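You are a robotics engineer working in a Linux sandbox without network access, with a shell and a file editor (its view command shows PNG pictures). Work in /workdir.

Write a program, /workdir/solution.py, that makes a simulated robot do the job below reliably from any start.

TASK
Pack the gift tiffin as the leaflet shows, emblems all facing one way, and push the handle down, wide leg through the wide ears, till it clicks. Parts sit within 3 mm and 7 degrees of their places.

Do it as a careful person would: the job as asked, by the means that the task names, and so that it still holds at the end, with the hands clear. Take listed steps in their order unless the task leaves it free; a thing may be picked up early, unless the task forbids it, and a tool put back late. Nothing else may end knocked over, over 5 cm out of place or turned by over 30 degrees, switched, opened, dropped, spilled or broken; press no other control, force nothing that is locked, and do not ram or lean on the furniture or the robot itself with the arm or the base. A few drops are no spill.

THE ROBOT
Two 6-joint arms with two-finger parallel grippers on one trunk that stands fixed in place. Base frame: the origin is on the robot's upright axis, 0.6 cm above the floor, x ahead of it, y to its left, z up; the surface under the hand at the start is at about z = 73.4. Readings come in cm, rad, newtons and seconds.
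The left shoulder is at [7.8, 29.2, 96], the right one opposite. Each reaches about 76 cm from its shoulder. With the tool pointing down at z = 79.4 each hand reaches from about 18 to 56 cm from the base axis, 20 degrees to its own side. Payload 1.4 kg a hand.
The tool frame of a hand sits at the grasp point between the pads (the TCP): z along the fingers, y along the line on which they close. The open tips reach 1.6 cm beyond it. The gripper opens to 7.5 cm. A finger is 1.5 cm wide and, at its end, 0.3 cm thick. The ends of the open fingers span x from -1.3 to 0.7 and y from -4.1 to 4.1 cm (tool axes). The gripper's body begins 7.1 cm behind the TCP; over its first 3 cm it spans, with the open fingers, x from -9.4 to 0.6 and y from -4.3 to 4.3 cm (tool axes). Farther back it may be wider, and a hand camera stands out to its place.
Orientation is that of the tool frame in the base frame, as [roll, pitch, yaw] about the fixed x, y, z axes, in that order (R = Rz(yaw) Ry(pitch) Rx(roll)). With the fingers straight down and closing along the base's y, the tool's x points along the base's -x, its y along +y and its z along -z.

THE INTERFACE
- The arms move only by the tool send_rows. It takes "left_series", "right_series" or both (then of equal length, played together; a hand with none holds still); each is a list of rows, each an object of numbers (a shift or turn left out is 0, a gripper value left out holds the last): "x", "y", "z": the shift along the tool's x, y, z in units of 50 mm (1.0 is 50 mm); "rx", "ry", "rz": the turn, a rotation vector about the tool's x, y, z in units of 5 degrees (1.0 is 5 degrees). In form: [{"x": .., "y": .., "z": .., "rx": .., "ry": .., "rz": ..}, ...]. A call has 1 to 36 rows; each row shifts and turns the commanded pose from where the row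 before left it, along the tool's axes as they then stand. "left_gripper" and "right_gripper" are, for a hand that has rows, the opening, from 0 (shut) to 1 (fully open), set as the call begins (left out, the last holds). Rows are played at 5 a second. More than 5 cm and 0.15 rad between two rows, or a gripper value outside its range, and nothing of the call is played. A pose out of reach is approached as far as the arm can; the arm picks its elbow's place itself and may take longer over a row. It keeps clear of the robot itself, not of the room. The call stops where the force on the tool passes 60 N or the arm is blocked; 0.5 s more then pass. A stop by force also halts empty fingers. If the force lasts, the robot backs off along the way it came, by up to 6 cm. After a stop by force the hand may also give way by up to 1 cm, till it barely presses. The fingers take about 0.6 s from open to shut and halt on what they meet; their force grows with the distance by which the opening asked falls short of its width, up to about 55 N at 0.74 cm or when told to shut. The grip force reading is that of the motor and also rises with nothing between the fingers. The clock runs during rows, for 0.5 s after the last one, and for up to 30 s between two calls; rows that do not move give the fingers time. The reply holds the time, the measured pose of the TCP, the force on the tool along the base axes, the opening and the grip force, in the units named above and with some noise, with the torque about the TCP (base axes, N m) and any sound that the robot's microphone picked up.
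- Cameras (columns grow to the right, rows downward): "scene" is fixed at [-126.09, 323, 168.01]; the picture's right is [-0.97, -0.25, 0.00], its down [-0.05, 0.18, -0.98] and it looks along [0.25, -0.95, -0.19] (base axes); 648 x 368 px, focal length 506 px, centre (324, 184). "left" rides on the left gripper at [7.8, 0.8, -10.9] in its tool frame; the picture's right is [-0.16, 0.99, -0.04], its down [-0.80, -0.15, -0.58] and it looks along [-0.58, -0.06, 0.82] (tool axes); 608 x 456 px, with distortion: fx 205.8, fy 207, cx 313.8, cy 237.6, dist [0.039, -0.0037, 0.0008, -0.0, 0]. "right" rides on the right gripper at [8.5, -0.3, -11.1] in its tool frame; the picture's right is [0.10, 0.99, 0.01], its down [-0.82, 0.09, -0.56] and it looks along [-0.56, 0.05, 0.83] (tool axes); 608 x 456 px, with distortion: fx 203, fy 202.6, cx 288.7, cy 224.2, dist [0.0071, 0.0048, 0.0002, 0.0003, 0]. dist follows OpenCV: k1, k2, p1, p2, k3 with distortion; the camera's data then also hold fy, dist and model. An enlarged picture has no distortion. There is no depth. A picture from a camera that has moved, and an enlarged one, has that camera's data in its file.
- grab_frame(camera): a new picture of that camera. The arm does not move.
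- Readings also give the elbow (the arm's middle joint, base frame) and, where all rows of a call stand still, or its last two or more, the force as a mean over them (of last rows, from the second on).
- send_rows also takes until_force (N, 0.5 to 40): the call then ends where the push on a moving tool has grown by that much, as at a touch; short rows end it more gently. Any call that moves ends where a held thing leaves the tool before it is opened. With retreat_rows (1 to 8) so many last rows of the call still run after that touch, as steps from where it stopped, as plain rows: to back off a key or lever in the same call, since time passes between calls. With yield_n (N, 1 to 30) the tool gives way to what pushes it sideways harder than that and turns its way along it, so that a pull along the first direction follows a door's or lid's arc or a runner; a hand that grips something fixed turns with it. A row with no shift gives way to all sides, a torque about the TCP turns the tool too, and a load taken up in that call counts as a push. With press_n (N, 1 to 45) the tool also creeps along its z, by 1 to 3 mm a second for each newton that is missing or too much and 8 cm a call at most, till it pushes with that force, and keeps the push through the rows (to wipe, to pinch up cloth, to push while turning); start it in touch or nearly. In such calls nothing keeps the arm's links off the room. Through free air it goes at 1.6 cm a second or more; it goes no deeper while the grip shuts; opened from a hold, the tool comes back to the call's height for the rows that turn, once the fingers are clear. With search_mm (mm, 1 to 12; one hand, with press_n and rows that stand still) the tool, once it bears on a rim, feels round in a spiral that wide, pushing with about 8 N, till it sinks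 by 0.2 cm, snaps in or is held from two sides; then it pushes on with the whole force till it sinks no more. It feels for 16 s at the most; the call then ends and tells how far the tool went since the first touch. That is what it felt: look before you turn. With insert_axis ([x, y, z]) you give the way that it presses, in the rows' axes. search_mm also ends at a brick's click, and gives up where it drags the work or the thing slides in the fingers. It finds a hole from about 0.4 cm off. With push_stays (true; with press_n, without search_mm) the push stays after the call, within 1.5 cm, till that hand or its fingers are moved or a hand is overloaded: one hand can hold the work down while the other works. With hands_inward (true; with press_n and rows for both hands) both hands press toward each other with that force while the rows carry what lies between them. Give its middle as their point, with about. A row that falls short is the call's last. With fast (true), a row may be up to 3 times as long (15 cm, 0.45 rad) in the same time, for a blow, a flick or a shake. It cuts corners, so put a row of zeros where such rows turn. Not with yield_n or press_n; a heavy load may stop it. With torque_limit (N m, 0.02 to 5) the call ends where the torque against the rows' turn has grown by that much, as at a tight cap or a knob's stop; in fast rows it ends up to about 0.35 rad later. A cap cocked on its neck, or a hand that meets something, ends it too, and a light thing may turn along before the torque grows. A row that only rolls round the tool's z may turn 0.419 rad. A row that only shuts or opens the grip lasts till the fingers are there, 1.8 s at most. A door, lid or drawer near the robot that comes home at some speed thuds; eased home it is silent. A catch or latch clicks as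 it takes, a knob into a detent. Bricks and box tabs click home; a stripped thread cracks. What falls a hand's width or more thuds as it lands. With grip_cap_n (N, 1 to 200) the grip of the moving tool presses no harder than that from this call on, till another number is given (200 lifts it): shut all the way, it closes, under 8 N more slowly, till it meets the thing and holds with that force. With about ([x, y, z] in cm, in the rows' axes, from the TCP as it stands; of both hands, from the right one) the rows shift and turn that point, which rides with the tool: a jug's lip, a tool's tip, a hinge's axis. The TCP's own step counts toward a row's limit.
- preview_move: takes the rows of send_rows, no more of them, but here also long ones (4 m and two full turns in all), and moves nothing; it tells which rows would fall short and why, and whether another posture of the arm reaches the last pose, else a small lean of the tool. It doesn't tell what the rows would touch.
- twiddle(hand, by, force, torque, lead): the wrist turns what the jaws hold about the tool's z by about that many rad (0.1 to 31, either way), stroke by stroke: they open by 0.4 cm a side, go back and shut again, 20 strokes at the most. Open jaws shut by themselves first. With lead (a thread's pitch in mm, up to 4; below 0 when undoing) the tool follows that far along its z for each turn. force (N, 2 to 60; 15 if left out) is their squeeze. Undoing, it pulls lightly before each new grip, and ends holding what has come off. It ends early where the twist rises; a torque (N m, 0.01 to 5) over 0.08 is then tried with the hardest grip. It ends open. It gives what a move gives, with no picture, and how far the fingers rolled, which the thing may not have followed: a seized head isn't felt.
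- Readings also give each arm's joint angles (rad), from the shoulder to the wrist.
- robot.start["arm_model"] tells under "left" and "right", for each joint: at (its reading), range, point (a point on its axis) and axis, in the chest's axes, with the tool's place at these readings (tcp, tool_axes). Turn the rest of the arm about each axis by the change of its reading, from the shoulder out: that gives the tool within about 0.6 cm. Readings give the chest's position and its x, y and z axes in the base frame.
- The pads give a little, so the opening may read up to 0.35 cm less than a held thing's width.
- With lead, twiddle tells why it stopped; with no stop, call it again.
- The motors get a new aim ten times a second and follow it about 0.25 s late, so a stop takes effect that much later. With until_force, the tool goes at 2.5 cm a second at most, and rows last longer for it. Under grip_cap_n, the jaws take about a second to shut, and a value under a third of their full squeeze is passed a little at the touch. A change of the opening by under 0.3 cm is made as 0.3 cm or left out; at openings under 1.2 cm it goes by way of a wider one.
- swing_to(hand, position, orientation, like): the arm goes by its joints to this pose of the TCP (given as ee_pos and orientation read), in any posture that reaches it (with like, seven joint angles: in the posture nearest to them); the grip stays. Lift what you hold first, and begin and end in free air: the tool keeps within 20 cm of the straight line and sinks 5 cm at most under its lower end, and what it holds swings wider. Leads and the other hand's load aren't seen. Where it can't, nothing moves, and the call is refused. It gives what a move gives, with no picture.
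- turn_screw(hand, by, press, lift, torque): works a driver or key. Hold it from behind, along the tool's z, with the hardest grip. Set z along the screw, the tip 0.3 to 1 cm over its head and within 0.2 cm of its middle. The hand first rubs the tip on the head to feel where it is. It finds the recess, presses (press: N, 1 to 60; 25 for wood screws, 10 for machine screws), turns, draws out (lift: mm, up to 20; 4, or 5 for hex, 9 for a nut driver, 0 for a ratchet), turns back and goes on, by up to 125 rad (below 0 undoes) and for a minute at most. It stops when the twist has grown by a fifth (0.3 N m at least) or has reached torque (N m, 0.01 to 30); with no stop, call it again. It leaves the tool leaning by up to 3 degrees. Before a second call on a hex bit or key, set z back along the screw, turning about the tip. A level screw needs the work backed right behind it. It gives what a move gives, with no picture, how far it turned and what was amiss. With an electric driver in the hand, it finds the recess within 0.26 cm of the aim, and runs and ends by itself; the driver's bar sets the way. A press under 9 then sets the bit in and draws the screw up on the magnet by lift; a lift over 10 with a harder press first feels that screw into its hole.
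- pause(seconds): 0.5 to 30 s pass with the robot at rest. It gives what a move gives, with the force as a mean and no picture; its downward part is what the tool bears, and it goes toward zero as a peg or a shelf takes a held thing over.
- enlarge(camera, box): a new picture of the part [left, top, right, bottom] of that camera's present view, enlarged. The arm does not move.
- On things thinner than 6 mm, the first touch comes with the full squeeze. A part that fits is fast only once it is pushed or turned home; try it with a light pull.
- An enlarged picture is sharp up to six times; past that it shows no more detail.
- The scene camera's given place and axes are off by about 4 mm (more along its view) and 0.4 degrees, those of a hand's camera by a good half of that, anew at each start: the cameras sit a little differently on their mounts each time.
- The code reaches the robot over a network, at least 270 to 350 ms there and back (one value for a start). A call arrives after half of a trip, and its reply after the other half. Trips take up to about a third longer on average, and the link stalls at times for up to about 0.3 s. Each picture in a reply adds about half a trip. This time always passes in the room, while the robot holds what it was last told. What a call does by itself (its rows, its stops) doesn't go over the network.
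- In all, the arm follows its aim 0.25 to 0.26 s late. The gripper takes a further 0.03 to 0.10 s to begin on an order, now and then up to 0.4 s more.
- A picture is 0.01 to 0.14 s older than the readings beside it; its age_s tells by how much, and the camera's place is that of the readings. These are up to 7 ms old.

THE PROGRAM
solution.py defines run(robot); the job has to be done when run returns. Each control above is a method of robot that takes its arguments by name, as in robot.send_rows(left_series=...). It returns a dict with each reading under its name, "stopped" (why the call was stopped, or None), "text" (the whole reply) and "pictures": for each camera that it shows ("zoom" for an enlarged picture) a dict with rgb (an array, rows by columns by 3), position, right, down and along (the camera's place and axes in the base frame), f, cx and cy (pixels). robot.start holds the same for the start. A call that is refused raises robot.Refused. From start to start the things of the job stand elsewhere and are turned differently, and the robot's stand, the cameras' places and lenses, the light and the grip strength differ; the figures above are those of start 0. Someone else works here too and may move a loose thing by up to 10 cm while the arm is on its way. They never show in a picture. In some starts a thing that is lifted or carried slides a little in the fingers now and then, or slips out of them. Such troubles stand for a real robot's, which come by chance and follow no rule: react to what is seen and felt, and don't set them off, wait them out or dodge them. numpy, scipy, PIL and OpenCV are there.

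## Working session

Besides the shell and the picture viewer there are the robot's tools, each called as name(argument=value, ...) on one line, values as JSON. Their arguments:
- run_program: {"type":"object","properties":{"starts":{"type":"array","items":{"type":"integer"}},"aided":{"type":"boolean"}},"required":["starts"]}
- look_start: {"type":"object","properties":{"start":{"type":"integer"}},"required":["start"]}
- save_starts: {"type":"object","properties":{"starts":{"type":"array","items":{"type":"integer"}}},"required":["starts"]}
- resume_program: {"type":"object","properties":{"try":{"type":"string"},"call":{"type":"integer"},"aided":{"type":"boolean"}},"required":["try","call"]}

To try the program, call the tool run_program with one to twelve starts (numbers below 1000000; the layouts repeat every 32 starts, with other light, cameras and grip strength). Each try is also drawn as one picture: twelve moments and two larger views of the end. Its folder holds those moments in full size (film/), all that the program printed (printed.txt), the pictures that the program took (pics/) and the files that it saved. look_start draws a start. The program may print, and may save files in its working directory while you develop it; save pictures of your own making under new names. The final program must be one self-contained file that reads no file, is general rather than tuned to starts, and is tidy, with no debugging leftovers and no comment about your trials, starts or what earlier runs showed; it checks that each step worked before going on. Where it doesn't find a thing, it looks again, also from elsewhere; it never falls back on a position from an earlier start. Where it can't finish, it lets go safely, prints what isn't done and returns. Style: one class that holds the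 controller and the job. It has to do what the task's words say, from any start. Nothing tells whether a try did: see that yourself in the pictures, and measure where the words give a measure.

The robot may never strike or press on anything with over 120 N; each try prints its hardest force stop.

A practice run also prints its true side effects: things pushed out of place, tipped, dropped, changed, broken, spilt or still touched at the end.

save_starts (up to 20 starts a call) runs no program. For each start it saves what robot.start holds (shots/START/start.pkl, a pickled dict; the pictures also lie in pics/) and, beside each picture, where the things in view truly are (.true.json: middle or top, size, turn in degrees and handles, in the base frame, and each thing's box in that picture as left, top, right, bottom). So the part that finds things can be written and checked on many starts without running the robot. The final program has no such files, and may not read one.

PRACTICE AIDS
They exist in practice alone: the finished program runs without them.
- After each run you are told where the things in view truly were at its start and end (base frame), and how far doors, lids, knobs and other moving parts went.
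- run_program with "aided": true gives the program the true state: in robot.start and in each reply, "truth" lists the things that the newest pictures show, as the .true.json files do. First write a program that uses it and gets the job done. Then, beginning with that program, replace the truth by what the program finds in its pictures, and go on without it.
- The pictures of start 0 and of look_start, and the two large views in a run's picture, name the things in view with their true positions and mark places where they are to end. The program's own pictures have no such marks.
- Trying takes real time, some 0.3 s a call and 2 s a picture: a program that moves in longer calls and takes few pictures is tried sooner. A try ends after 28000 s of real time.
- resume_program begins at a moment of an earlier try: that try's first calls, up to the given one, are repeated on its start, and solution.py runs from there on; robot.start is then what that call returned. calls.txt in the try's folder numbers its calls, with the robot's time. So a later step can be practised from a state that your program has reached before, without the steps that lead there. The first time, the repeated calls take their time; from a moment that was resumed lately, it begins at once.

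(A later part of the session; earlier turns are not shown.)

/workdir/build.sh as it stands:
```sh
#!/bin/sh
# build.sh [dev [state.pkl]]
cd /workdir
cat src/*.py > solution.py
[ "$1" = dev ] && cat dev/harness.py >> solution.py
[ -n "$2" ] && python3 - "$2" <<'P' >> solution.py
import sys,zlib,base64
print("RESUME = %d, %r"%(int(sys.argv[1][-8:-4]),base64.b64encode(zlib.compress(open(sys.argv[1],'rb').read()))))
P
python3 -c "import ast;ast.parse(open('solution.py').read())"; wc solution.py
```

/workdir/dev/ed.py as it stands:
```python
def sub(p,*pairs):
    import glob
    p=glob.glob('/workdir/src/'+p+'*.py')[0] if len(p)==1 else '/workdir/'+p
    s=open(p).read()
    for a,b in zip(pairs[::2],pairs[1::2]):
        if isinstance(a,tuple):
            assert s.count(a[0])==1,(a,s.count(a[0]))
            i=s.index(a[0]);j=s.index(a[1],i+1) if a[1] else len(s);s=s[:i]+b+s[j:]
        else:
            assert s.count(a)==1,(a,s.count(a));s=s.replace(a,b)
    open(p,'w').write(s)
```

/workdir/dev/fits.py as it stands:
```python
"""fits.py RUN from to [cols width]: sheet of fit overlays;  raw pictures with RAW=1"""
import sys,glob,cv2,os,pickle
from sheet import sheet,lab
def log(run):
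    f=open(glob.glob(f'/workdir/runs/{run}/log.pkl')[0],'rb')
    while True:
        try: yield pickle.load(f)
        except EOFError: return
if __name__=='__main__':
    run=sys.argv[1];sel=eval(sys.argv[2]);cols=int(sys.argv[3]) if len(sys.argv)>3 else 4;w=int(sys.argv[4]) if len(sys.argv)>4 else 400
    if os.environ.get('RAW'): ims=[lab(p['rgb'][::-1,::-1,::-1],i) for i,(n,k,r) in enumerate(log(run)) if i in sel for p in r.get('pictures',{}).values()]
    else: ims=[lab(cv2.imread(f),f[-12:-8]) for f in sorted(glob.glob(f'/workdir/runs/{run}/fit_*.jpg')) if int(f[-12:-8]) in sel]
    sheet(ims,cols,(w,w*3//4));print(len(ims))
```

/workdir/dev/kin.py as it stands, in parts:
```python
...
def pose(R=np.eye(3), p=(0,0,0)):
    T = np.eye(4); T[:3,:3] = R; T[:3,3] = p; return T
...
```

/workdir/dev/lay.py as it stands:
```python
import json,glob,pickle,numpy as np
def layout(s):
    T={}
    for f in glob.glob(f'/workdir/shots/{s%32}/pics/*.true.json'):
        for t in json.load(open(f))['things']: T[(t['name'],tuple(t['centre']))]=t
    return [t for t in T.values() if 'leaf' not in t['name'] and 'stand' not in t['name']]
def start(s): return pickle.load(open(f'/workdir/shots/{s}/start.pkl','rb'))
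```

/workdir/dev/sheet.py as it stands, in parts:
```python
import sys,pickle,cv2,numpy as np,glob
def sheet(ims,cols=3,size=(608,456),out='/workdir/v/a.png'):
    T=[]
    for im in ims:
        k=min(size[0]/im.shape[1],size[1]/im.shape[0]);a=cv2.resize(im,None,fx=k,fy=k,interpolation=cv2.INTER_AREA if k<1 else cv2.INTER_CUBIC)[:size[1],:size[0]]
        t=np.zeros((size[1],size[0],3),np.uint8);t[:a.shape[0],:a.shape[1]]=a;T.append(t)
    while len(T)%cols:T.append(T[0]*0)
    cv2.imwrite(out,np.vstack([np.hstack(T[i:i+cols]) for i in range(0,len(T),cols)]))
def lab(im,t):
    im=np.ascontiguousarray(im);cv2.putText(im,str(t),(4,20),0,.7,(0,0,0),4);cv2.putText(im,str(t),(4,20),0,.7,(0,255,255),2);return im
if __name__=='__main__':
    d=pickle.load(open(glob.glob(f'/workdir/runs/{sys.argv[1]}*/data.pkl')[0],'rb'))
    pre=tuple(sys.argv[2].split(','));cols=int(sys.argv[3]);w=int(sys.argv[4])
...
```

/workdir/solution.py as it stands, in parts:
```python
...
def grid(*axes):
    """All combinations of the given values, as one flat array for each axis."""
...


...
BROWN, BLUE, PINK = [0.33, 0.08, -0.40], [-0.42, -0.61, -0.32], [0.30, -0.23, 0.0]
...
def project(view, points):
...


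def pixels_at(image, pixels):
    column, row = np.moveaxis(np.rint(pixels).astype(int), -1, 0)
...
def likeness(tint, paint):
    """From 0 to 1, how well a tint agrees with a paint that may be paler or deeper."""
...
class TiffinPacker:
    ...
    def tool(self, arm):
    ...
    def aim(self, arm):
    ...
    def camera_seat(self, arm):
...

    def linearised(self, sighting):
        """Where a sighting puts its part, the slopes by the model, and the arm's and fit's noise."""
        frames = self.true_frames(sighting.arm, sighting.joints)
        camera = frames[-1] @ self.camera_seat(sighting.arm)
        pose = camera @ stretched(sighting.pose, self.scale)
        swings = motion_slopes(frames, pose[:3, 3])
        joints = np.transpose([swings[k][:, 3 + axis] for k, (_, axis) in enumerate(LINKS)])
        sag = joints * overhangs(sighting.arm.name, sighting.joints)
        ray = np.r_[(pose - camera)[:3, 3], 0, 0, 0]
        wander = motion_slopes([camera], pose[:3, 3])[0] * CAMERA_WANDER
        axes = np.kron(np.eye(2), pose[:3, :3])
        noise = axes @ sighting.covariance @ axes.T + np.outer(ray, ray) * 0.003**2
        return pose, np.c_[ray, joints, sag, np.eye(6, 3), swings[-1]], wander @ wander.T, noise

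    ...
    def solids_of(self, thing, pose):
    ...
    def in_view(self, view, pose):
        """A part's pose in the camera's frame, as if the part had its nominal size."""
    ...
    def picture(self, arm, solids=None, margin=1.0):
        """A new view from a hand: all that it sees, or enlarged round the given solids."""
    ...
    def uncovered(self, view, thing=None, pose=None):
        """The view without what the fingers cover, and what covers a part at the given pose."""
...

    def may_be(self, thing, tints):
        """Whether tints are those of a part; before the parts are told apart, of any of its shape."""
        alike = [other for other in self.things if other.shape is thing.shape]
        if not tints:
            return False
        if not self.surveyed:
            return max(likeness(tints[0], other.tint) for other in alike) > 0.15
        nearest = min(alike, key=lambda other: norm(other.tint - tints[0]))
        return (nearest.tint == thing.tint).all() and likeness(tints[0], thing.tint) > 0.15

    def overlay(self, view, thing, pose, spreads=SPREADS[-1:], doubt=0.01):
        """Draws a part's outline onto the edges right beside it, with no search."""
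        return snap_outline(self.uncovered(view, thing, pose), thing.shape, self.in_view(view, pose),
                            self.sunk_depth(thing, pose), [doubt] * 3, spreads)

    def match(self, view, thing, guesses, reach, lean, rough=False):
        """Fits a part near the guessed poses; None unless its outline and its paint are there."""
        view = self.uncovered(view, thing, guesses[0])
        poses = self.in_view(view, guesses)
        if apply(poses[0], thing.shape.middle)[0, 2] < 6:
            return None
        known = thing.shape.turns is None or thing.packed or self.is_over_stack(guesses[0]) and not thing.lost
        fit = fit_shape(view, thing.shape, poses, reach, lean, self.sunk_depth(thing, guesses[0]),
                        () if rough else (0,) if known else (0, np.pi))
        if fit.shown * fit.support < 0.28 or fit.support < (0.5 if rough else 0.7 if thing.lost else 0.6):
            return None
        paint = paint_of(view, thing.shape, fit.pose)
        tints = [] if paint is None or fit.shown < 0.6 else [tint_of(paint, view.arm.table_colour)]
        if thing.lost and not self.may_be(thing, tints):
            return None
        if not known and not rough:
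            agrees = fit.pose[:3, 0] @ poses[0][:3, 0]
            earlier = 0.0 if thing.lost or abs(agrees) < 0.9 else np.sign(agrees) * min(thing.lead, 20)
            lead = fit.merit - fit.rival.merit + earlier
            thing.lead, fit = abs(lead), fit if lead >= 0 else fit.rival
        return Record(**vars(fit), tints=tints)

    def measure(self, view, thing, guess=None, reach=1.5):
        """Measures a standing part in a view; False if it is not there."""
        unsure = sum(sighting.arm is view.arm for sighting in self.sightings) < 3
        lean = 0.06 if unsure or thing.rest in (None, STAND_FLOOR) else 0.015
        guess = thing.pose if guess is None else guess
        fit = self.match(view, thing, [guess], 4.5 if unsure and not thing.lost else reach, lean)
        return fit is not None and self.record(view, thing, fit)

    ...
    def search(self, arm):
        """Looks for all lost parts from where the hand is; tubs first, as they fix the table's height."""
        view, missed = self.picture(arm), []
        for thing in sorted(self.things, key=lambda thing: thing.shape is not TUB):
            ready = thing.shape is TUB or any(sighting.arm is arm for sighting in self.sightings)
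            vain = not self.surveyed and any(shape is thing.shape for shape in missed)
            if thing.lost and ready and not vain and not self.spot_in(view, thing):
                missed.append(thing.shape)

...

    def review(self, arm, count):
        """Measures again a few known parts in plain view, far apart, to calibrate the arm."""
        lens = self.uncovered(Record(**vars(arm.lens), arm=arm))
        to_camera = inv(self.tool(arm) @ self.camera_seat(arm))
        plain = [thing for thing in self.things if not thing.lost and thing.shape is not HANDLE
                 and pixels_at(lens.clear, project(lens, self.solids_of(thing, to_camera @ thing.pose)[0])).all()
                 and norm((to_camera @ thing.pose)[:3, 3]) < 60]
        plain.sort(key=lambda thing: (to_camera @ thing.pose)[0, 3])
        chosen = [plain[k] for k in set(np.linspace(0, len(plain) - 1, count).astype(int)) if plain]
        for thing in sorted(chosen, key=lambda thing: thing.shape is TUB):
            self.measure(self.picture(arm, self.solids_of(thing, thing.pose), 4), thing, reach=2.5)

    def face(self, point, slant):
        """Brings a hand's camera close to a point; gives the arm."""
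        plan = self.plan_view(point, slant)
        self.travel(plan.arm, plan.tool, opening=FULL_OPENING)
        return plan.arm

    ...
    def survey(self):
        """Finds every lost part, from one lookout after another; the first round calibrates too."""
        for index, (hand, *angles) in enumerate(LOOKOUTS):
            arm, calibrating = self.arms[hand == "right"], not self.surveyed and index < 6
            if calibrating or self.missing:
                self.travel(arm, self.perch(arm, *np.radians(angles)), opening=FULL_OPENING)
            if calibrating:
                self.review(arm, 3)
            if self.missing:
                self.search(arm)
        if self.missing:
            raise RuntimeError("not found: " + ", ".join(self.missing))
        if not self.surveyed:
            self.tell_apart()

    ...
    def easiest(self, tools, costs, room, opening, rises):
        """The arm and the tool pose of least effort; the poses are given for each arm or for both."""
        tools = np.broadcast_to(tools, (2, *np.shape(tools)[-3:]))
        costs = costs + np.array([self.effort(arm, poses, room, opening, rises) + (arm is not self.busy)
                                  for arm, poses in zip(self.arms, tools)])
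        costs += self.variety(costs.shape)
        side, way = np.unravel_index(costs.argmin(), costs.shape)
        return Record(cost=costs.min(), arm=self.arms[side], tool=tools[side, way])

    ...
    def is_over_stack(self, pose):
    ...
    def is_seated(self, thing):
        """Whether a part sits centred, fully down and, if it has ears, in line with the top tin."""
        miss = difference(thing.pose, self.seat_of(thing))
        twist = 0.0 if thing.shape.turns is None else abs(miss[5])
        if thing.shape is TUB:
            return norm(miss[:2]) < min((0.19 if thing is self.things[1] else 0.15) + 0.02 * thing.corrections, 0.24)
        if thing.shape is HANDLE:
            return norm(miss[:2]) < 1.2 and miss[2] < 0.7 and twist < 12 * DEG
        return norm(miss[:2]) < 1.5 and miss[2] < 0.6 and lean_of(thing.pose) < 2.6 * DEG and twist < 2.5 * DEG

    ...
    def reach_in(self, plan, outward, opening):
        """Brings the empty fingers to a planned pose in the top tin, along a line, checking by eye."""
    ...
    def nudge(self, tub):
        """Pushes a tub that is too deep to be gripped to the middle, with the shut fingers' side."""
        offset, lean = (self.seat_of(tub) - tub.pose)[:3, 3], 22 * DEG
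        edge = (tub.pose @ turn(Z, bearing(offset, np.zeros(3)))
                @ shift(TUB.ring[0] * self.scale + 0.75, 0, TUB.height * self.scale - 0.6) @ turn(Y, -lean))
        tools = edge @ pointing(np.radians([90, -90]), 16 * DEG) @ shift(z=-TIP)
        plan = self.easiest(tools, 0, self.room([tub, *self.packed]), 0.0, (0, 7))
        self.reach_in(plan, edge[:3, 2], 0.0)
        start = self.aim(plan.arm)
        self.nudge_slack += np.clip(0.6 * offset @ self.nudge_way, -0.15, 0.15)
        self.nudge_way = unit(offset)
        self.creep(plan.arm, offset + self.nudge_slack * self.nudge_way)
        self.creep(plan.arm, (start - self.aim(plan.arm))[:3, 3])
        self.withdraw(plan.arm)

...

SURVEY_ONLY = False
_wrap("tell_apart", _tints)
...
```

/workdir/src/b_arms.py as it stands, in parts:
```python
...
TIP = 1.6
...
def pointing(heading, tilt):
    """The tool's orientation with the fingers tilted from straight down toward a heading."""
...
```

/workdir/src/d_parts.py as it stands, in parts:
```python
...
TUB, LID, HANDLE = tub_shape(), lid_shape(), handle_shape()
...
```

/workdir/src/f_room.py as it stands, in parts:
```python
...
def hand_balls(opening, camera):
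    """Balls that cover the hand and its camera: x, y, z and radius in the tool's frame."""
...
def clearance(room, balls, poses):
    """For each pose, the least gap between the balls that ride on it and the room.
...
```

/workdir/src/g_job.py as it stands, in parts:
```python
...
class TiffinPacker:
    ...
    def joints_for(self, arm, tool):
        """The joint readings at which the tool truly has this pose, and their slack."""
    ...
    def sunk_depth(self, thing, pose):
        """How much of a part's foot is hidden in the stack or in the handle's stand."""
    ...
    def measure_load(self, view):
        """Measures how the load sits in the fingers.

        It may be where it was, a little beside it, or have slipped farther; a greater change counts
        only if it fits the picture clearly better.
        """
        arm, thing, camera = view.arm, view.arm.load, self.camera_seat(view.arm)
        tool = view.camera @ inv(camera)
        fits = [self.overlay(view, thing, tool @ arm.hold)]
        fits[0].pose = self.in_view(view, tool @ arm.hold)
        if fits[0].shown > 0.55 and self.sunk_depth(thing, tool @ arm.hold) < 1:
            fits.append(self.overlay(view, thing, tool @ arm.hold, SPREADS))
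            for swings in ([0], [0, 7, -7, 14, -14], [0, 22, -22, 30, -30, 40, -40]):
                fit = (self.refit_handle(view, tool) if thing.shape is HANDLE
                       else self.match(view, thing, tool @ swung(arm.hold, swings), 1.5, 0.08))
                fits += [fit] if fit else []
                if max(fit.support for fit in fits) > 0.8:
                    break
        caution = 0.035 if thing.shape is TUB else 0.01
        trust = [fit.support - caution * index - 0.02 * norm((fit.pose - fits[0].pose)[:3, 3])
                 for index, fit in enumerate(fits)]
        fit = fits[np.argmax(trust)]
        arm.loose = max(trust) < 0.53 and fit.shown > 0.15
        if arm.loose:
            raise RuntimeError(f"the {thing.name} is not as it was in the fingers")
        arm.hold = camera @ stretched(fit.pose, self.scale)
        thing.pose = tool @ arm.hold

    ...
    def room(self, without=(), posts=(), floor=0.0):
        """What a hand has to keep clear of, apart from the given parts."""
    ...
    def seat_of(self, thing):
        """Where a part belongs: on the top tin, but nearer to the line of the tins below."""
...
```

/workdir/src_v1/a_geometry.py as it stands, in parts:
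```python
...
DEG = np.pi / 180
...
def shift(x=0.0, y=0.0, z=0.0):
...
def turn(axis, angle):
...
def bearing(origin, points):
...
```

```bash
cd /workdir && cat src/b_arms.py; ls runs/036_start55/state*; sed -n 1,60p dev/simplan.py; ls dev
```

```text
# ---------------------------------------------------------------- Arms

SHOULDERS = {"left": np.array([6.0, 30.0, 96.0]), "right": np.array([6.0, -30.0, 96.0])}
LINKS = [(shift(), Z), (shift(2.0), Y), (shift(z=26.4), Y), (shift(24.5, 0, 6.0), Y),
         (shift(7.4), Z), (shift(), X)]
FLANGE = turn(Y, 90 * DEG) @ shift(4.4, 0, 16.63)
JOINT_LOW = np.array([-2.58, -1.536, -1.536, -1.536, -1.536, -2.059])
JOINT_HIGH = np.array([2.58, 2.059, 1.483, 1.536, 1.536, 2.059])
JOINT_YIELD = np.array([4.3e-5] * 3 + [5e-4] * 3)  # rad for each N cm
TIP = 1.6
FULL_OPENING = 7.5


def joint_frames(hand, joints):
    """The frames of the six joints and, last, that of the tool."""
    frames = [shift(*SHOULDERS[hand])]
    for k, (link, axis) in enumerate(LINKS):
        frames.append(frames[-1] @ link @ turn(axis, joints[..., k]))
    return frames[1:] + [frames[-1] @ FLANGE]


def overhangs(hand, joints):
    """The lever by which the hand's weight turns each joint."""
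    *frames, tool = joint_frames(hand, joints)
    return np.stack([np.cross((tool - frame)[..., :3, 3], frame[..., :3, axis])[..., 2]
                     for frame, (_, axis) in zip(frames, LINKS)], axis=-1)


def solve_joints(hand, tool, offsets=0.0):
    """The joint angles for a tool pose, and the least angle left to a limit or to full stretch."""
    wrist = shift(*-SHOULDERS[hand]) @ tool @ inv(FLANGE)
    swing = np.arctan2(wrist[..., 1, 3], wrist[..., 0, 3])
    wrist = turn(Z, -swing) @ wrist
    pitch = np.arctan2(-wrist[..., 2, 0], wrist[..., 0, 0])
    sway = np.arcsin(np.clip(wrist[..., 1, 0], -1, 1))
    roll = np.arctan2(-wrist[..., 1, 2], wrist[..., 1, 1])
    out = wrist[..., 0, 3] - 2.0 - 7.4 * np.cos(pitch)
    up = wrist[..., 2, 3] + 7.4 * np.sin(pitch)
    upper, fore = 26.4, np.hypot(24.5, 6.0)
    bend = np.arccos(np.clip((out**2 + up**2 - upper**2 - fore**2) / (2 * upper * fore), -1, 1))
    lift = np.arctan2(out, up) - np.arctan2(fore * np.sin(bend), upper + fore * np.cos(bend))
    elbow = bend - np.arctan2(24.5, 6.0)
    joints = np.stack([swing, lift, elbow, pitch - lift - elbow, sway, roll], axis=-1) - offsets
    slack = np.minimum(joints - JOINT_LOW, JOINT_HIGH - joints).min(axis=-1)
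    return joints, np.minimum(slack, (upper + fore - np.hypot(out, up) - 0.55) / 15)


def pointing(heading, tilt):
    """The tool's orientation with the fingers tilted from straight down toward a heading."""
    return turn(Z, heading) @ turn(Y, np.pi - tilt)


def rows_along(poses):
    steps = difference(inv(poses[:-1]) @ poses[1:], np.eye(4)) / ([5.0] * 3 + [5 * DEG] * 3)
    return [dict(zip(("x", "y", "z", "rx", "ry", "rz"), map(float, step))) for step in steps]


def straight(hand, start, end, pace=1.0):
    """Tool poses, one for each row, that ease along a line while the wrist's joints move evenly."""
    def at(shares):
        poses = joint_frames(hand, first + np.outer(shares, last - first))[-1]
        points = start[:3, 3] + np.outer(shares, (end - start)[:3, 3])
        poses = turn(Z, bearing(base, points) - bearing(base, poses[:, :3, 3])) @ poses
        poses[:, :3, 3] = points
        return poses

    base = SHOULDERS[hand]
    first, last = solve_joints(hand, np.array([start, end]))[0]
    probes = at(np.linspace(0, 1, 5))
    angle = 4 * norm(difference(probes[1:], probes[:-1])[:, 3:], axis=1).max()
    count = int(max(norm((end - start)[:3, 3]) / 2.4, angle / 0.075) / pace) + 1
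    shares = np.arange(1, count + 1) / count
    return at(shares**2 * (3 - 2 * shares))


runs/036_start55/state_0002.pkl
runs/036_start55/state_0059.pkl
runs/036_start55/state_0080.pkl
runs/036_start55/state_0097.pkl
runs/036_start55/state_0115.pkl
runs/036_start55/state_0118.pkl
runs/036_start55/state_0121.pkl
runs/036_start55/state_0124.pkl
runs/036_start55/state_0127.pkl
runs/036_start55/state_0130.pkl
runs/036_start55/state_0133.pkl
runs/036_start55/state_0136.pkl
"""ideal kinematic run of the planner over the layouts"""
from lib import *
from lay import *
from multiprocessing import Pool
import traceback
cv2.setNumThreads(1)
KEY=['deep','choco','choco','yellow','cheese','red','jam','lid','handle']
class Sim(TiffinPacker):
    def __init__(s,n,jit=0):
        s.n=n;s.t=0;s.log=[];rng=np.random.default_rng(n);r=start(n%32);TiffinPacker.__init__(s,Record(start=r,send_rows=s.rows,Refused=KeyError));s.reading=dict(r);L=layout(n)
        if sum('choco' in t['name'] for t in L)<2: t=dict([t for t in L if 'choco' in t['name']][0]);t['centre']=[t['centre'][0]+1,-33,0];L.append(t)
        s.model[0]=np.log([t for t in L if 'handle' in t['name']][0]['size'][2]/16.45);s.model[1]=min(t['foot_top_z'][0] for t in L)-74
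        s.L=[]
        for k in KEY:
            t=[t for t in L if k in t['name']][0];L.remove(t);s.L.append(true_pose(t))
        if n>=32:
            for a in s.arms:s.model[a.columns[:6]]=rng.normal(size=6)*np.array(ARM_DOUBT[:6])*.8
            for k in (0,3,5): s.L[k]=s.L[k]@turn(Z,rng.uniform(0,6.3))
    def seat_camera(s,arm): pass
    def recover(s): raise ZeroDivisionError
    def measure_tub(s,*a): return True
    def measure(s,*a): return True
    def picture(s,*a): pass
    def plan_view(s,*a):
        p=TiffinPacker.plan_view(s,*a);t=180-lean_of(p.tool)/DEG
        if p.cost>5 and a[1]<.3: s.log.append('V%.0f/%.0f'%(p.cost,t))
        return p
    def survey(s,first=False):
        if s.surveyed: return
        s.surveyed=True
        for i,(th,P) in enumerate(zip(s.things,s.L)):
            th.pose=P;th.lost=False;th.lead=50;s.spots.append(Record(pose=P));s.footing.append(i)
        s.stand=8
    def look(s,*a,**k): s.t+=.5
    def rows(s,**k):
        for a in s.arms:
            if a.name+'_series' in k:
                R=k[a.name+'_series'];s.t+=.85+.2*len(R)
                for r in R: assert norm([r.get(c,0) for c in 'xyz'])<.99 and norm([r.get('r'+c,0) for c in 'xyz'])*5*DEG<.149,r
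                T=joint_frames(a.name,a.command)[-1];s.reading[a.name+'_ee_pos']=T[:3,3];s.reading[a.name+'_orientation']=Rotation.from_matrix(T[:3,:3]).as_euler('xyz')
                if a.name+'_gripper' in k: s.reading[a.name+'_gripper_width']=max(k[a.name+'_gripper']*7.5,getattr(s,'w',0))
        return {**s.reading,'stopped':None,'text':'heard: snap' if s.things[7].packed else '','heard':'snap' if s.things[7].packed else ''}
    def pick(s,thing,plan,room):
        s.w={'tin':.35,'tub':5.3,'lid':2,'handle':1.9}[thing.shape.kind];T=thing.pose@plan.grasp
        s.log.append('%s:%s%.0f/%.0f'%(thing.name[:3],plan.arm.name[0],plan.cost,180-lean_of(T)/DEG)+('p%.0f'%(np.arcsin(plan.grasp[0,2])/DEG) if thing.shape is HANDLE else ''));TiffinPacker.pick(s,thing,plan,room)
    def press(s,h,f):
        p=s.plan_press(h,s.seat_of(h),s.room([h,*s.packed]));s.log.append('P%s%.0f/%.1f'%(p.arm.name[0],p.cost,norm(overhangs(p.arm.name,solve_joints(p.arm.name,p.tool)[0])[3:])));TiffinPacker.press(s,h,f)
    def thread(s,arm):
        B=shift(z=BAR*s.scale);r=np.arange(-24,25,3)
        ok=np.min([s.joints_for(arm,shift(z=z)@s.seat_of(arm.load)@inv(arm.hold@B@turn(X,r*DEG)@inv(B)))[1] for z in (0,6,13)],axis=0)>-.02
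        tl=180-lean_of(s.seat_of(arm.load)@inv(arm.hold@B@turn(X,r*DEG)@inv(B)))/DEG
        s.log.append('T%.0f[%.0f,%.0f]'%(tl[8],tl[ok].min(),tl[ok].max()));TiffinPacker.thread(s,arm)
    def choose_site(s):
        S=TiffinPacker.choose_site(s);s.log.append('(%.0f,%.0f,%.0f)'%(*S[:2,3],yaw_of(S)/DEG));return S
def one(n):
    import io,contextlib
    s=Sim(n);t0=time.time();e='';buf=io.StringIO()
    with contextlib.redirect_stdout(buf):
        try:s.pack()
        except RuntimeError as x:e='!! '+str(x)+' '+traceback.format_exc().split('in ')[-2][:12].split()[0]
bias.py
cal.py
cal2.py
cal3.py
cand.py
col.py
col2.pkl
col2.py
col3.py
cover.py
ctl.py
dbg.py
dims.pkl
e1.py
e2.py
e3.py
e4.py
e5.py
e6.py
e7.py
e8.py
ed.py
fit1.py
fit2.py
fit3.py
fit3b.py
fits.pkl
fits.py
fits2.pkl
fits3.pkl
gain.py
harness.py
held.pkl
held.py
kin.py
lay.py
lib.py
lidcal.py
mkheld.py
nudges.py
po.py
press.py
press2.py
presses.pkl
relerr.py
sheet.py
shove.py
simplan.py
slides.py
st.py
stages.py
stiff.py
stiff2.py
stiff3.py
sum.sh
t1.py
tins.py
track.py
tubs.py
tubtrack.py
vis0.py
x_tub.py
```

```bash
cd /workdir/dev && cat st.py lib.py | head -50; sed -n 60,80p simplan.py; cat > t2.py <<'E'
from st import *
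s=load('036_start55',118)
tub=s.things[1]
for ang in range(0,360,30):
  out=[]
  for lean in (22,):
    offset=-.4*np.array([np.cos(ang*DEG),np.sin(ang*DEG),0]);tub.pose=shift(*(s.seat_of(tub)[:3,3]-offset))
    edge = (tub.pose @ turn(Z, bearing(offset, np.zeros(3))) @ shift(TUB.ring[0] * s.scale + 0.75, 0, TUB.height * s.scale - 0.6) @ turn(Y, -lean*DEG))
    tools = edge @ pointing(np.radians([90, -90]), 16 * DEG) @ shift(z=-TIP)
    for a in s.arms:
        q,sl=s.joints_for(a,tools);q7,sl7=s.joints_for(a,shift(z=7)@tools)
        out.append((a.name[0],np.minimum(sl,sl7).round(2),clearance(s.room([tub,*s.packed]),hand_balls(0,a.camera),tools).round(1)))
  print(ang,*out)
E
export OMP_NUM_THREADS=1; python3 t2.py 2>&1 | sed 's/array//g' | tail -14
```

```text
from lib import *
from fits import log
import lib
def state(run,call):
    f=[f for f in sorted(glob.glob(f'/workdir/runs/{run}/state_*.pkl')) if int(f[-8:-4])<=call][-1]
    job=TiffinPacker.__new__(TiffinPacker);u=pickle.Unpickler(open(f,'rb'));u.persistent_load=lambda n:vars(lib)[n];vars(job).update(u.load());return job
def view_at(job,L,call):
    n,k,r=L[call];arm=job.arms[k['camera']=='right'];job.reading=[r for n,k,r in L[:call] if 'clock' in r][-1]
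    job.robot=Record(enlarge=lambda **k:r);return job.picture(arm)
import glob
for f in sorted(glob.glob('/workdir/src/*.py')): exec(compile(open(f).read(),f,'exec'))
import pickle,json,time,sys
from sheet import sheet,lab
np.set_printoptions(precision=3,suppress=True,linewidth=170)
def cam_of(p):
    C=shift(*p['position']);C[:3,:3]=Rotation.from_matrix(np.c_[p['right'],p['down'],p['along']]).as_matrix();return C
def undist(p,k=1):
    K=np.array([[p['f'],0,p['cx']-.5],[0,p['fy'],p['cy']-.5],[0,0,1]]);K2=np.array([[p['f']*k,0,p['cx']*k-.5],[0,p['f']*k,p['cy']*k-.5],[0,0,1]])
    m=cv2.initUndistortRectifyMap(K,np.array(p['dist'],float),None,K2,(608*k,456*k),cv2.CV_32FC1)
    return {**p,'rgb':cv2.remap(p['rgb'],*m,cv2.INTER_CUBIC),'f':p['f']*k,'cx':p['cx']*k,'cy':p['cy']*k}
def draw(v,shape,M,above=-9,k=1,im=None,flip=True):
    if im is None:
        im=(255*(v.rgb[:,:,::-1]/max(np.percentile(v.rgb,99),100)).clip(0,1)**.7*(.75+.25*v.clear[...,None])).astype(np.uint8)
        im=cv2.resize(im,None,fx=k,fy=k,interpolation=cv2.INTER_CUBIC)
    e=outline(v,shape,M,above);z=v.focal/e.seen[:,2];o,s=nearest_edges(v,e,max(1.5,.04*z.mean()))
    for u,g,c in zip(e.pixels,(s>0)&(abs(o)<np.maximum(.06*z,1.4)),pixels_at(v.clear,e.pixels)):
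        cv2.circle(im,tuple(np.rint(((u+.5)*k-.5)*16).astype(int).clip(-1e6,1e6).astype(int)),int(20*k**.5),(255,128,0) if not c else (0,255,0) if g else (0,0,255),-1,cv2.LINE_AA,4)
    return im[::-1,::-1] if flip else im
def rp(r,h):
    T=shift(*r[h+'_ee_pos']);T[:3,:3]=Rotation.from_euler('xyz',r[h+'_orientation']).as_matrix();return T
def shape_of(n): return DEEP_TIN if 'deep' in n else TUB if 'tub' in n else LID if 'lid' in n else HANDLE if 'handle' in n else FLAT_TIN
def true_pose(t): return shift(*t['centre'][:2],t['foot_top_z'][0])@turn(Z,t['yaw']*DEG)
        except RuntimeError as x:e='!! '+str(x)+' '+traceback.format_exc().split('in ')[-2][:12].split()[0]
        except ZeroDivisionError:e='!!'
        except Exception:e='EXC '+repr(sys.exc_info()[1])[:80]+str([f.lineno for f in traceback.extract_tb(sys.exc_info()[2])])
    return '%d %ds %dc '%(n,s.t,time.time()-t0)+' '.join(s.log)+' '+e+' '.join(l for l in buf.getvalue().split('\n') if 'Trouble' in l or 'Not done' in l)[:300]
if __name__=='__main__':
    for l in Pool(2).imap(one,eval(sys.argv[1])):print(l,flush=True)
Traceback (most recent call last):
  File "/workdir/dev/t2.py", line 2, in <module>
    s=load('036_start55',118)
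      ^^^^
NameError: name 'load' is not defined. Did you mean: 'float'?
```

```bash
cd /workdir/dev && sed -i 's/s=load(/s=state(/' t2.py; export OMP_NUM_THREADS=1; python3 t2.py 2>&1 | sed 's/array//g; s/  */ /g' | tail -14
```

```text
0 ('l', ([-0.63, 0.97]), ([2.8, 2.8])) ('r', ([ 0.77, -0.57]), ([2.8, 2.8]))
30 ('l', ([-0.96, 0.82]), ([2.8, 2.8])) ('r', ([0.75, 0.03]), ([2.8, 2.8]))
60 ('l', ([-0.47, 0.6 ]), ([2.8, 0.4])) ('r', ([0.32, 0.6 ]), ([ 2.8, -0.3]))
90 ('l', ([-0.14, 0.25]), ([ 2.8, -1. ])) ('r', ([-0.28, 0.76]), ([ 2.8, -1. ]))
120 ('l', ([-0.08, -0.01]), ([ 2.8, -0.2])) ('r', ([-0.88, 0.84]), ([2.8, 0.5]))
150 ('l', ([ 0.13, -0.14]), ([2.8, 2.8])) ('r', ([-0.77, 0.94]), ([2.8, 2.8]))
180 ('l', ([ 0.46, -0.37]), ([2.8, 2.8])) ('r', ([-0.32, 0.63]), ([2.8, 2.8]))
210 ('l', ([ 0.74, -0.84]), ([2.8, 2.8])) ('r', ([0.11, 0.37]), ([2.8, 2.8]))
240 ('l', ([ 0.92, -0.79]), ([0.2, 2.8])) ('r', ([0.34, 0.22]), ([0.2, 2.8]))
270 ('l', ([ 1.02, -0.19]), ([-1.5, 2.8])) ('r', ([ 0.59, -0.06]), ([-0.4, 2.8]))
300 ('l', ([0.53, 0.4 ]), ([-0.4, 2.8])) ('r', ([ 0.89, -0.5 ]), ([0.6, 2.8]))
330 ('l', ([-0.03, 0.93]), ([2.8, 2.8])) ('r', ([ 0.86, -1.16]), ([2.8, 2.8]))
```

```bash
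cd /workdir/dev && python3 - <<'E'
from ed import sub
sub('g',
('''    def may_be(self''','''    def overlay(self'''),
'''    def nearest_paint(self, shape, tints):
        paints = np.array([thing.tint for thing in self.things if thing.shape is shape])
        return paints[norm(paints - np.median(tints, axis=0), axis=1).argmin()]

    def may_be(self, thing, tints):
        """Whether tints are those of a part; before it has first been seen, of any of its shape."""
        if not tints:
            return False
        own = thing.tint if self.surveyed else self.nearest_paint(thing.shape, thing.tints or tints)
        return (self.nearest_paint(thing.shape, tints) == own).all() and likeness(tints[0], own) > 0.15

''',
'''        known = thing.shape.turns is None or thing.packed or self.is_over_stack(guesses[0]) and not thing.lost
''',
'''        known = thing.shape.turns is None or self.is_over_stack(guesses[0]) and not thing.lost
''',
'''        if thing.lost and not self.may_be(thing, tints):
''',
'''        if (thing.lost or reach > 3) and not self.may_be(thing, tints):
''',
'''            agrees = fit.pose[:3, 0] @ poses[0][:3, 0]
            earlier = 0.0 if thing.lost or abs(agrees) < 0.9 else np.sign(agrees) * min(thing.lead, 20)
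            lead = fit.merit - fit.rival.merit + earlier
''',
'''            agrees = thing.lead and fit.pose[:3, 0] @ self.in_view(view, thing.pose)[:3, 0]
            earlier = np.sign(agrees) * (abs(agrees) > 0.9) * min(thing.lead, 10 if thing.lost else 20)
            lead = fit.merit - fit.rival.merit + earlier
''',
'''        unsure = sum(sighting.arm is view.arm for sighting in self.sightings) < 3
''',
'''        unsure = self.sightings_by(view.arm) < 3
''',
'''thing.shape is TUB or any(sighting.arm is arm for sighting in self.sightings)''',
'''thing.shape is TUB or self.sightings_by(arm)''',
'''    def linearised(self''',
'''    def sightings_by(self, arm):
        return sum(sighting.arm is arm for sighting in self.sightings)

    def linearised(self''',
('''    def review(self''','''    def face(self'''),
'''    def review(self, arm):
        """Calibrates an arm by known parts in plain view: one without a twin, then the outermost."""
        lens = self.uncovered(Record(**vars(arm.lens), arm=arm))
        to_camera = inv(self.tool(arm) @ self.camera_seat(arm))

        def is_plain(thing):
            corners = self.solids_of(thing, to_camera @ thing.pose)[0]
            return pixels_at(lens.clear, project(lens, corners)).all() and norm(corners[0]) < 60

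        def is_single(thing):
            return (self.nearest_paint(thing.shape, thing.tints) != BROWN).any()

        def is_seen(thing, reach):
            view = self.picture(arm, self.solids_of(thing, thing.pose), reach + 1)
            return self.measure(view, thing, reach=reach)

        plain = [thing for thing in self.things[:-1] if not thing.lost and is_plain(thing)]
        plain.sort(key=lambda thing: norm((to_camera @ thing.pose)[:3, 3]))
        if any(is_single(thing) and is_seen(thing, 8) for thing in plain):
            plain.sort(key=lambda thing: (to_camera @ thing.pose)[0, 3])
            for thing in plain[:1] + plain[1:][-1:]:
                is_seen(thing, 3.5)

''',
'''            arm, calibrating = self.arms[hand == "right"], not self.surveyed and index < 6
''',
'''            arm = self.arms[hand == "right"]
            calibrating = not self.surveyed and (index < 6 or self.sightings_by(arm) < 4)
''',
'self.review(arm, 3)','self.review(arm)',
('''        edge = (tub.pose @ turn(Z, bearing(offset''','''        start = self.aim(plan.arm)'''),
'''        aside, heading = np.radians(grid(np.arange(-45, 46, 15), [90, -90]))
        edges = (tub.pose @ turn(Z, bearing(offset, np.zeros(3)) + aside)
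                 @ shift(TUB.ring[0] * self.scale + 0.75, 0, TUB.height * self.scale - 0.6) @ turn(Y, -lean))
        tools = edges @ pointing(heading, 16 * DEG) @ shift(z=-TIP)
        plan = self.easiest(tools, 25 * aside**2, self.room([tub, *self.packed]), 0.0, (0, 7))
        self.reach_in(plan, edges[plan.way, :3, 2], 0.0)
''',
'''tool=tools[side, way])''','''way=way, tool=tools[side, way])''',
'''0.02 * thing.corrections, 0.24)''','''0.02 * thing.corrections, 0.28)''')
E
cd /workdir; ./build.sh dev; sed -i 's/^SURVEY_ONLY = False/SURVEY_ONLY = True/' solution.py; grep -h "see.*yellow\|NOT.*yellow" runs/035_start33/trace.txt runs/035_start42/trace.txt | cut -c1-90 | head -16
```

```text
  1959  11804 100012 solution.py
   9    8   see l yellow tin sup 0.93 sh 1.00 lead 41 #3 [30.43 38.19 73.95] y-45.6 l0.1 m
  30   59  see r yellow tin sup 0.87 sh 1.00 lead 27 #3 [30.79 37.68 74.82] y-46.2 l0.1 mf
 155  328   NOT l yellow tin sup 0.05 sh 0.95 lead 1
 159  338   NOT l yellow tin sup 0.77 sh 0.76 lead 7
 162  344   see l yellow tin sup 0.97 sh 0.96 lead 33 #12 [21.13 35.77 74.87] y-45.9 l0.1 
 164  354   see l yellow tin sup 0.95 sh 0.86 lead 16 #12 [21.32 35.61 74.91] y-45.9 l0.0 
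 166  358   see l yellow tin sup 0.98 sh 0.78 lead 17 #12 [21.32 35.56 74.91] y-46.0 l0.1 
 185  393    see l yellow tin sup 0.92 sh 0.97 lead 23 #13 [21.15 35.58 74.87] y-45.9 l0.0
 187  398   see l yellow tin sup 0.95 sh 0.87 lead 20 #13 [21.11 35.49 74.88] y-46.0 l0.1 
 189  402   see l yellow tin sup 0.98 sh 0.85 lead 18 #13 [21.11 35.48 74.89] y-46.0 l0.1 
 208  438   see l yellow tin sup 0.86 sh 0.85 lead 0 #14 [31.75 9.90 81.71] y-63.5 l0.4 mf
 223  475   see r yellow tin sup 0.85 sh 0.79 lead 0 #15 [31.86 10.27 81.54] y-63.4 l0.1 m
 225  479   see r yellow tin sup 0.90 sh 0.74 lead 0 #15 [31.87 10.26 81.53] y-63.5 l0.1 m
 229  485   see r yellow tin sup 0.92 sh 0.74 lead 0 #15 [31.92 10.25 81.53] y-63.5 l0.2 m
 232  490   see r yellow tin sup 0.94 sh 0.71 lead 0 #15 [31.99 10.22 81.52] y-63.5 l0.2 m
 241  504   see r yellow tin sup 0.94 sh 0.71 lead 0 #15 [32.09 10.22 81.55] y-63.6 l0.2 m
```

```bash
cd /workdir/dev && python3 - <<'E'
from ed import sub
sub('g','''[guess], 4.5 if unsure and not thing.lost else reach, lean)''','''[guess], max(reach, 4.5 * (unsure and not thing.lost)), lean)''')
E
cd /workdir; ./build.sh dev; awk '$1>=166 && $1<=186' runs/035_start33/trace.txt | cut -c1-130; grep -B6 -A12 "left the tool; the" runs/036_start49/trace.txt | grep -v "  \. " | cut -c1-130 | head -20; grep "SEATED" runs/036_start5[14]/trace.txt -h | cut -c1-100
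```

```text
  1959  11803 100014 solution.py
 166  358   see l yellow tin sup 0.98 sh 0.78 lead 17 #12 [21.32 35.56 74.91] y-46.0 l0.1 mf 96/43 s0.977 t74.88 ERR[-1.08 -0.34 0
 167  361      . [0.02 -0.07 -0.03 -0.32 0.12 -0.22] z81.3 F [0 0 3] w3.58
 167  361   settled in 1 [0.02 -0.07 -0.03 -0.32 0.12 -0.22] F [0 0 3]
 168  362      . [0.06 0.09 -0.06 -0.34 0.14 0.06] z79.9 F [-1 0 3] w3.58
 169  364      . [0.03 -0.01 0.01 -0.34 0.17 -0.05] z78.9 F [-0 -1 2] w3.58
 169  364   settled in 1 [0.03 -0.01 0.01 -0.34 0.17 -0.05] F [-0 -1 2]
 171  368      . [-0.32 -0.15 0.26 -0.43 0.20 0.10] z80.9 F [0 0 -4] w0.40
 172  371      . [-0.12 -0.08 0.12 -0.42 0.41 -0.11] z84.9 F [0 -0 -4] w0.40
 173  371   RAISE in measure_load the yellow tin is not as it was in the fingers 
 173  371  RECOVER
 175  374      . [-0.11 -0.08 0.12 -0.42 0.41 -0.11] z84.9 F [1 -2 -4] w0.40
 175  374  SET_ASIDE
 175  374   PUT_DOWN
 176  377    went l [23.0 39.6 87.8] q [0.47 -0.25 0.86 0.79 -0.13 0.99] miss [-0.1 -0.0 0.0 -0.1 0.4 0.0]
 177  377    load yellow tin sup 0.95 sh 0.75 lead 15 [21.45 35.44 83.96] y-45.8 l0.6 moved [-0.09 -0.13 -0.07 0.69 -0.26 -0.39] w
 178  382       . [0.02 0.21 -0.23 0.21 0.45 0.26] z80.3 F [-1 1 2] w0.40
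 179  383       . [0.01 0.16 -0.04 0.23 0.30 0.05] z80.3 F [-1 -1 2] w0.40
 180  385       . [0.01 0.07 0.07 0.24 0.31 -0.12] z80.3 F [-1 -2 1] w0.40
 180  385    settled in 3 [0.01 0.07 0.07 0.24 0.31 -0.12] F [-1 -2 1]
 181  386       . [-0.01 -0.10 -0.07 0.24 0.34 -0.41] z79.2 F [0 -0 3] w0.40
 182  388       . [0.17 0.05 -0.15 0.48 0.00 -0.22] z78.7 F [-2 -1 15] w0.40
 182  388    LET_GO
 184  393       . [-0.09 -0.24 0.20 -0.42 0.46 -0.26] z87.8 F [-0 -0 -2] w1.60
 185  393    see l yellow tin sup 0.92 sh 0.97 lead 23 #13 [21.15 35.58 74.87] y-45.9 l0.0 mf 96/44 s0.977 t74.88 ERR[-1.15 -0.22 
 185  393  PICK yellow tin left cost 2.5 tilt 10 to [31.77 9.92 81.72] y-63.3 l0.0
 186  398   went l [24.7 38.3 84.8] q [0.36 -0.15 0.91 0.71 -0.16 1.41] miss [0.1 -0.2 0.1 -0.3 -0.1 -0.3]
 115  249   settled in 1 [-0.02 -0.03 0.02 -0.25 0.01 -0.13] F [-1 -0 3]
 117  253   settled in 1 [0.02 -0.00 0.02 -0.26 -0.02 -0.02] F [-1 0 3]
 120  261   !! stopped in row 7 (left hand): the held thing left the tool; the commanded pose is now the measured one
 120  261   RAISE in send the left hand stopped: stopped in row 7 (left hand): the held thing left the tool; the commanded pose is
 120  261  RECOVER
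 122  264  SEARCH
 124  264   see l second choco tub sup 0.99 sh 1.00 #12 [41.14 19.62 73.44] y-0.1 l0.0 mf 57/36 s1.007 t73.42 ERR[0.04 -0.08 0.40]
 124  264  PICK second choco tub left cost 1.6 tilt 20 to [31.66 10.24 77.00] y-32.5 l0.0
 125  268   went l [40.6 19.8 82.9] q [-0.28 0.35 0.48 0.40 -0.00 -0.07] miss [-0.0 0.1 -0.2 0.1 0.5 0.5]
 126  268   see l second choco tub sup 0.98 sh 1.00 #12 [41.10 19.59 73.42] y-0.1 l0.0 mf 58/37 s1.007 t73.42 ERR[-0.00 -0.11 0.38
 128  271   see l second choco tub sup 0.99 sh 1.00 #12 [41.14 19.68 73.43] y-0.0 l0.0 mf 59/38 s1.007 t73.42 ERR[0.04 -0.02 0.40]
 129  274   settled in 1 [0.05 0.02 0.04 -0.13 -0.66 0.07] F [0 0 3]
  90  183  SEATED first choco tub [0.11 -0.04 0.00] yaw -4.4 lean 0.0 TRUE[0.2 -0.1] dz0.1 y111 t0
 152  301  SEATED second choco tub [0.02 -0.07 0.00] yaw -4.5 lean 0.0 TRUE[0.1 -0.1] dz0.1 y92 t0
 178  364  SEATED yellow tin [-0.27 -0.13 0.20] yaw -0.3 lean 1.6 TRUE[-0.1 -0.1] dz-0.0 y0 t0
 214  440  SEATED cheese tub [0.12 0.02 0.00] yaw -4.5 lean 0.0 TRUE[0.2 0.1] dz0.1 y-20 t0
 243  503  SEATED red tin [-0.13 -0.09 0.02] yaw -0.0 lean 0.7 TRUE[0.1 0.0] dz0.0 y0 t0
 273  571  UNSEATED jam tub [0.23 0.19 0.00] yaw -4.9 lean 0.0 TRUE[0.3 0.3] dz0.1 y-49 t0
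 297  618  SEATED jam tub [0.06 -0.03 0.00] yaw -4.8 lean 0.0 TRUE[0.1 0.1] dz0.1 y-49 t0
 320  662  SEATED lid [-0.01 0.01 0.19] yaw -29.9 lean 0.8 TRUE[0.1 0.0] dz0.2 y47 t0
 384  776  SEATED handle [-0.26 -0.14 -0.08] yaw -1.5 lean 0.9 TRUE[0.1 0.1] dz-0.0 y-1 t0
 105  228  SEATED first choco tub [0.02 -0.09 0.00] yaw 63.4 lean 0.0 TRUE[0.0 0.0] dz0.1 y214 t0
 133  281  SEATED second choco tub [0.09 -0.07 0.00] yaw 63.4 lean 0.0 TRUE[0.1 -0.1] dz0.1 y141 t0
 156  328  SEATED yellow tin [-0.09 -0.02 0.04] yaw 0.0 lean 0.2 TRUE[-0.1 -0.1] dz0.1 y0 t0
 190  396  SEATED cheese tub [0.04 -0.09 0.00] yaw 63.4 lean 0.0 TRUE[0.1 0.0] dz0.0 y188 t0
 213  446  SEATED red tin [-0.02 0.06 0.00] yaw 0.3 lean 0.2 TRUE[0.0 0.0] dz0.1 y0 t0
 240  500  SEATED jam tub [-0.02 0.05 0.00] yaw 62.9 lean 0.0 TRUE[0.0 0.0] dz0.0 y145 t0
 265  550  SEATED lid [-0.10 -0.06 0.05] yaw 19.8 lean 0.4 TRUE[0.0 0.0] dz-0.0 y8 t0
 326  659  SEATED handle [0.08 -0.13 -0.01] yaw -0.0 lean 0.3 TRUE[0.3 0.0] dz-0.2 y-1 t0
```

```bash
cd /workdir; RAW=1 python3 dev/fits.py 035_start33 "[166,173,177]" 3 420
```

```text
3
```

View /workdir/v/a.png

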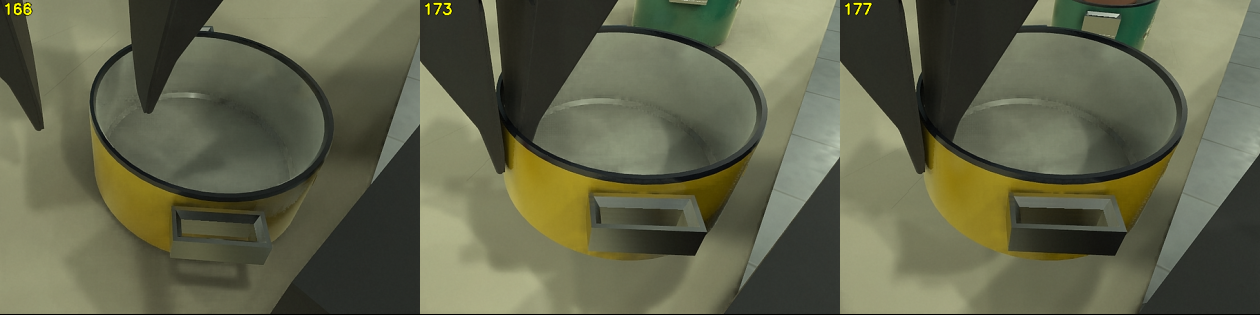

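```bash
cd /workdir/dev && python3 - <<'E'
from ed import sub
sub('g','''        if fits[0].shown > 0.55 and self.sunk_depth(thing, tool @ arm.hold) < 1:
''','''        enough = 0.55 if fits[0].support > 0.6 else 0.3
        if fits[0].shown > enough and self.sunk_depth(thing, tool @ arm.hold) < 1:
''')
E
cd /workdir; ./build.sh dev
```

```text
  1960  11812 100072 solution.py
```

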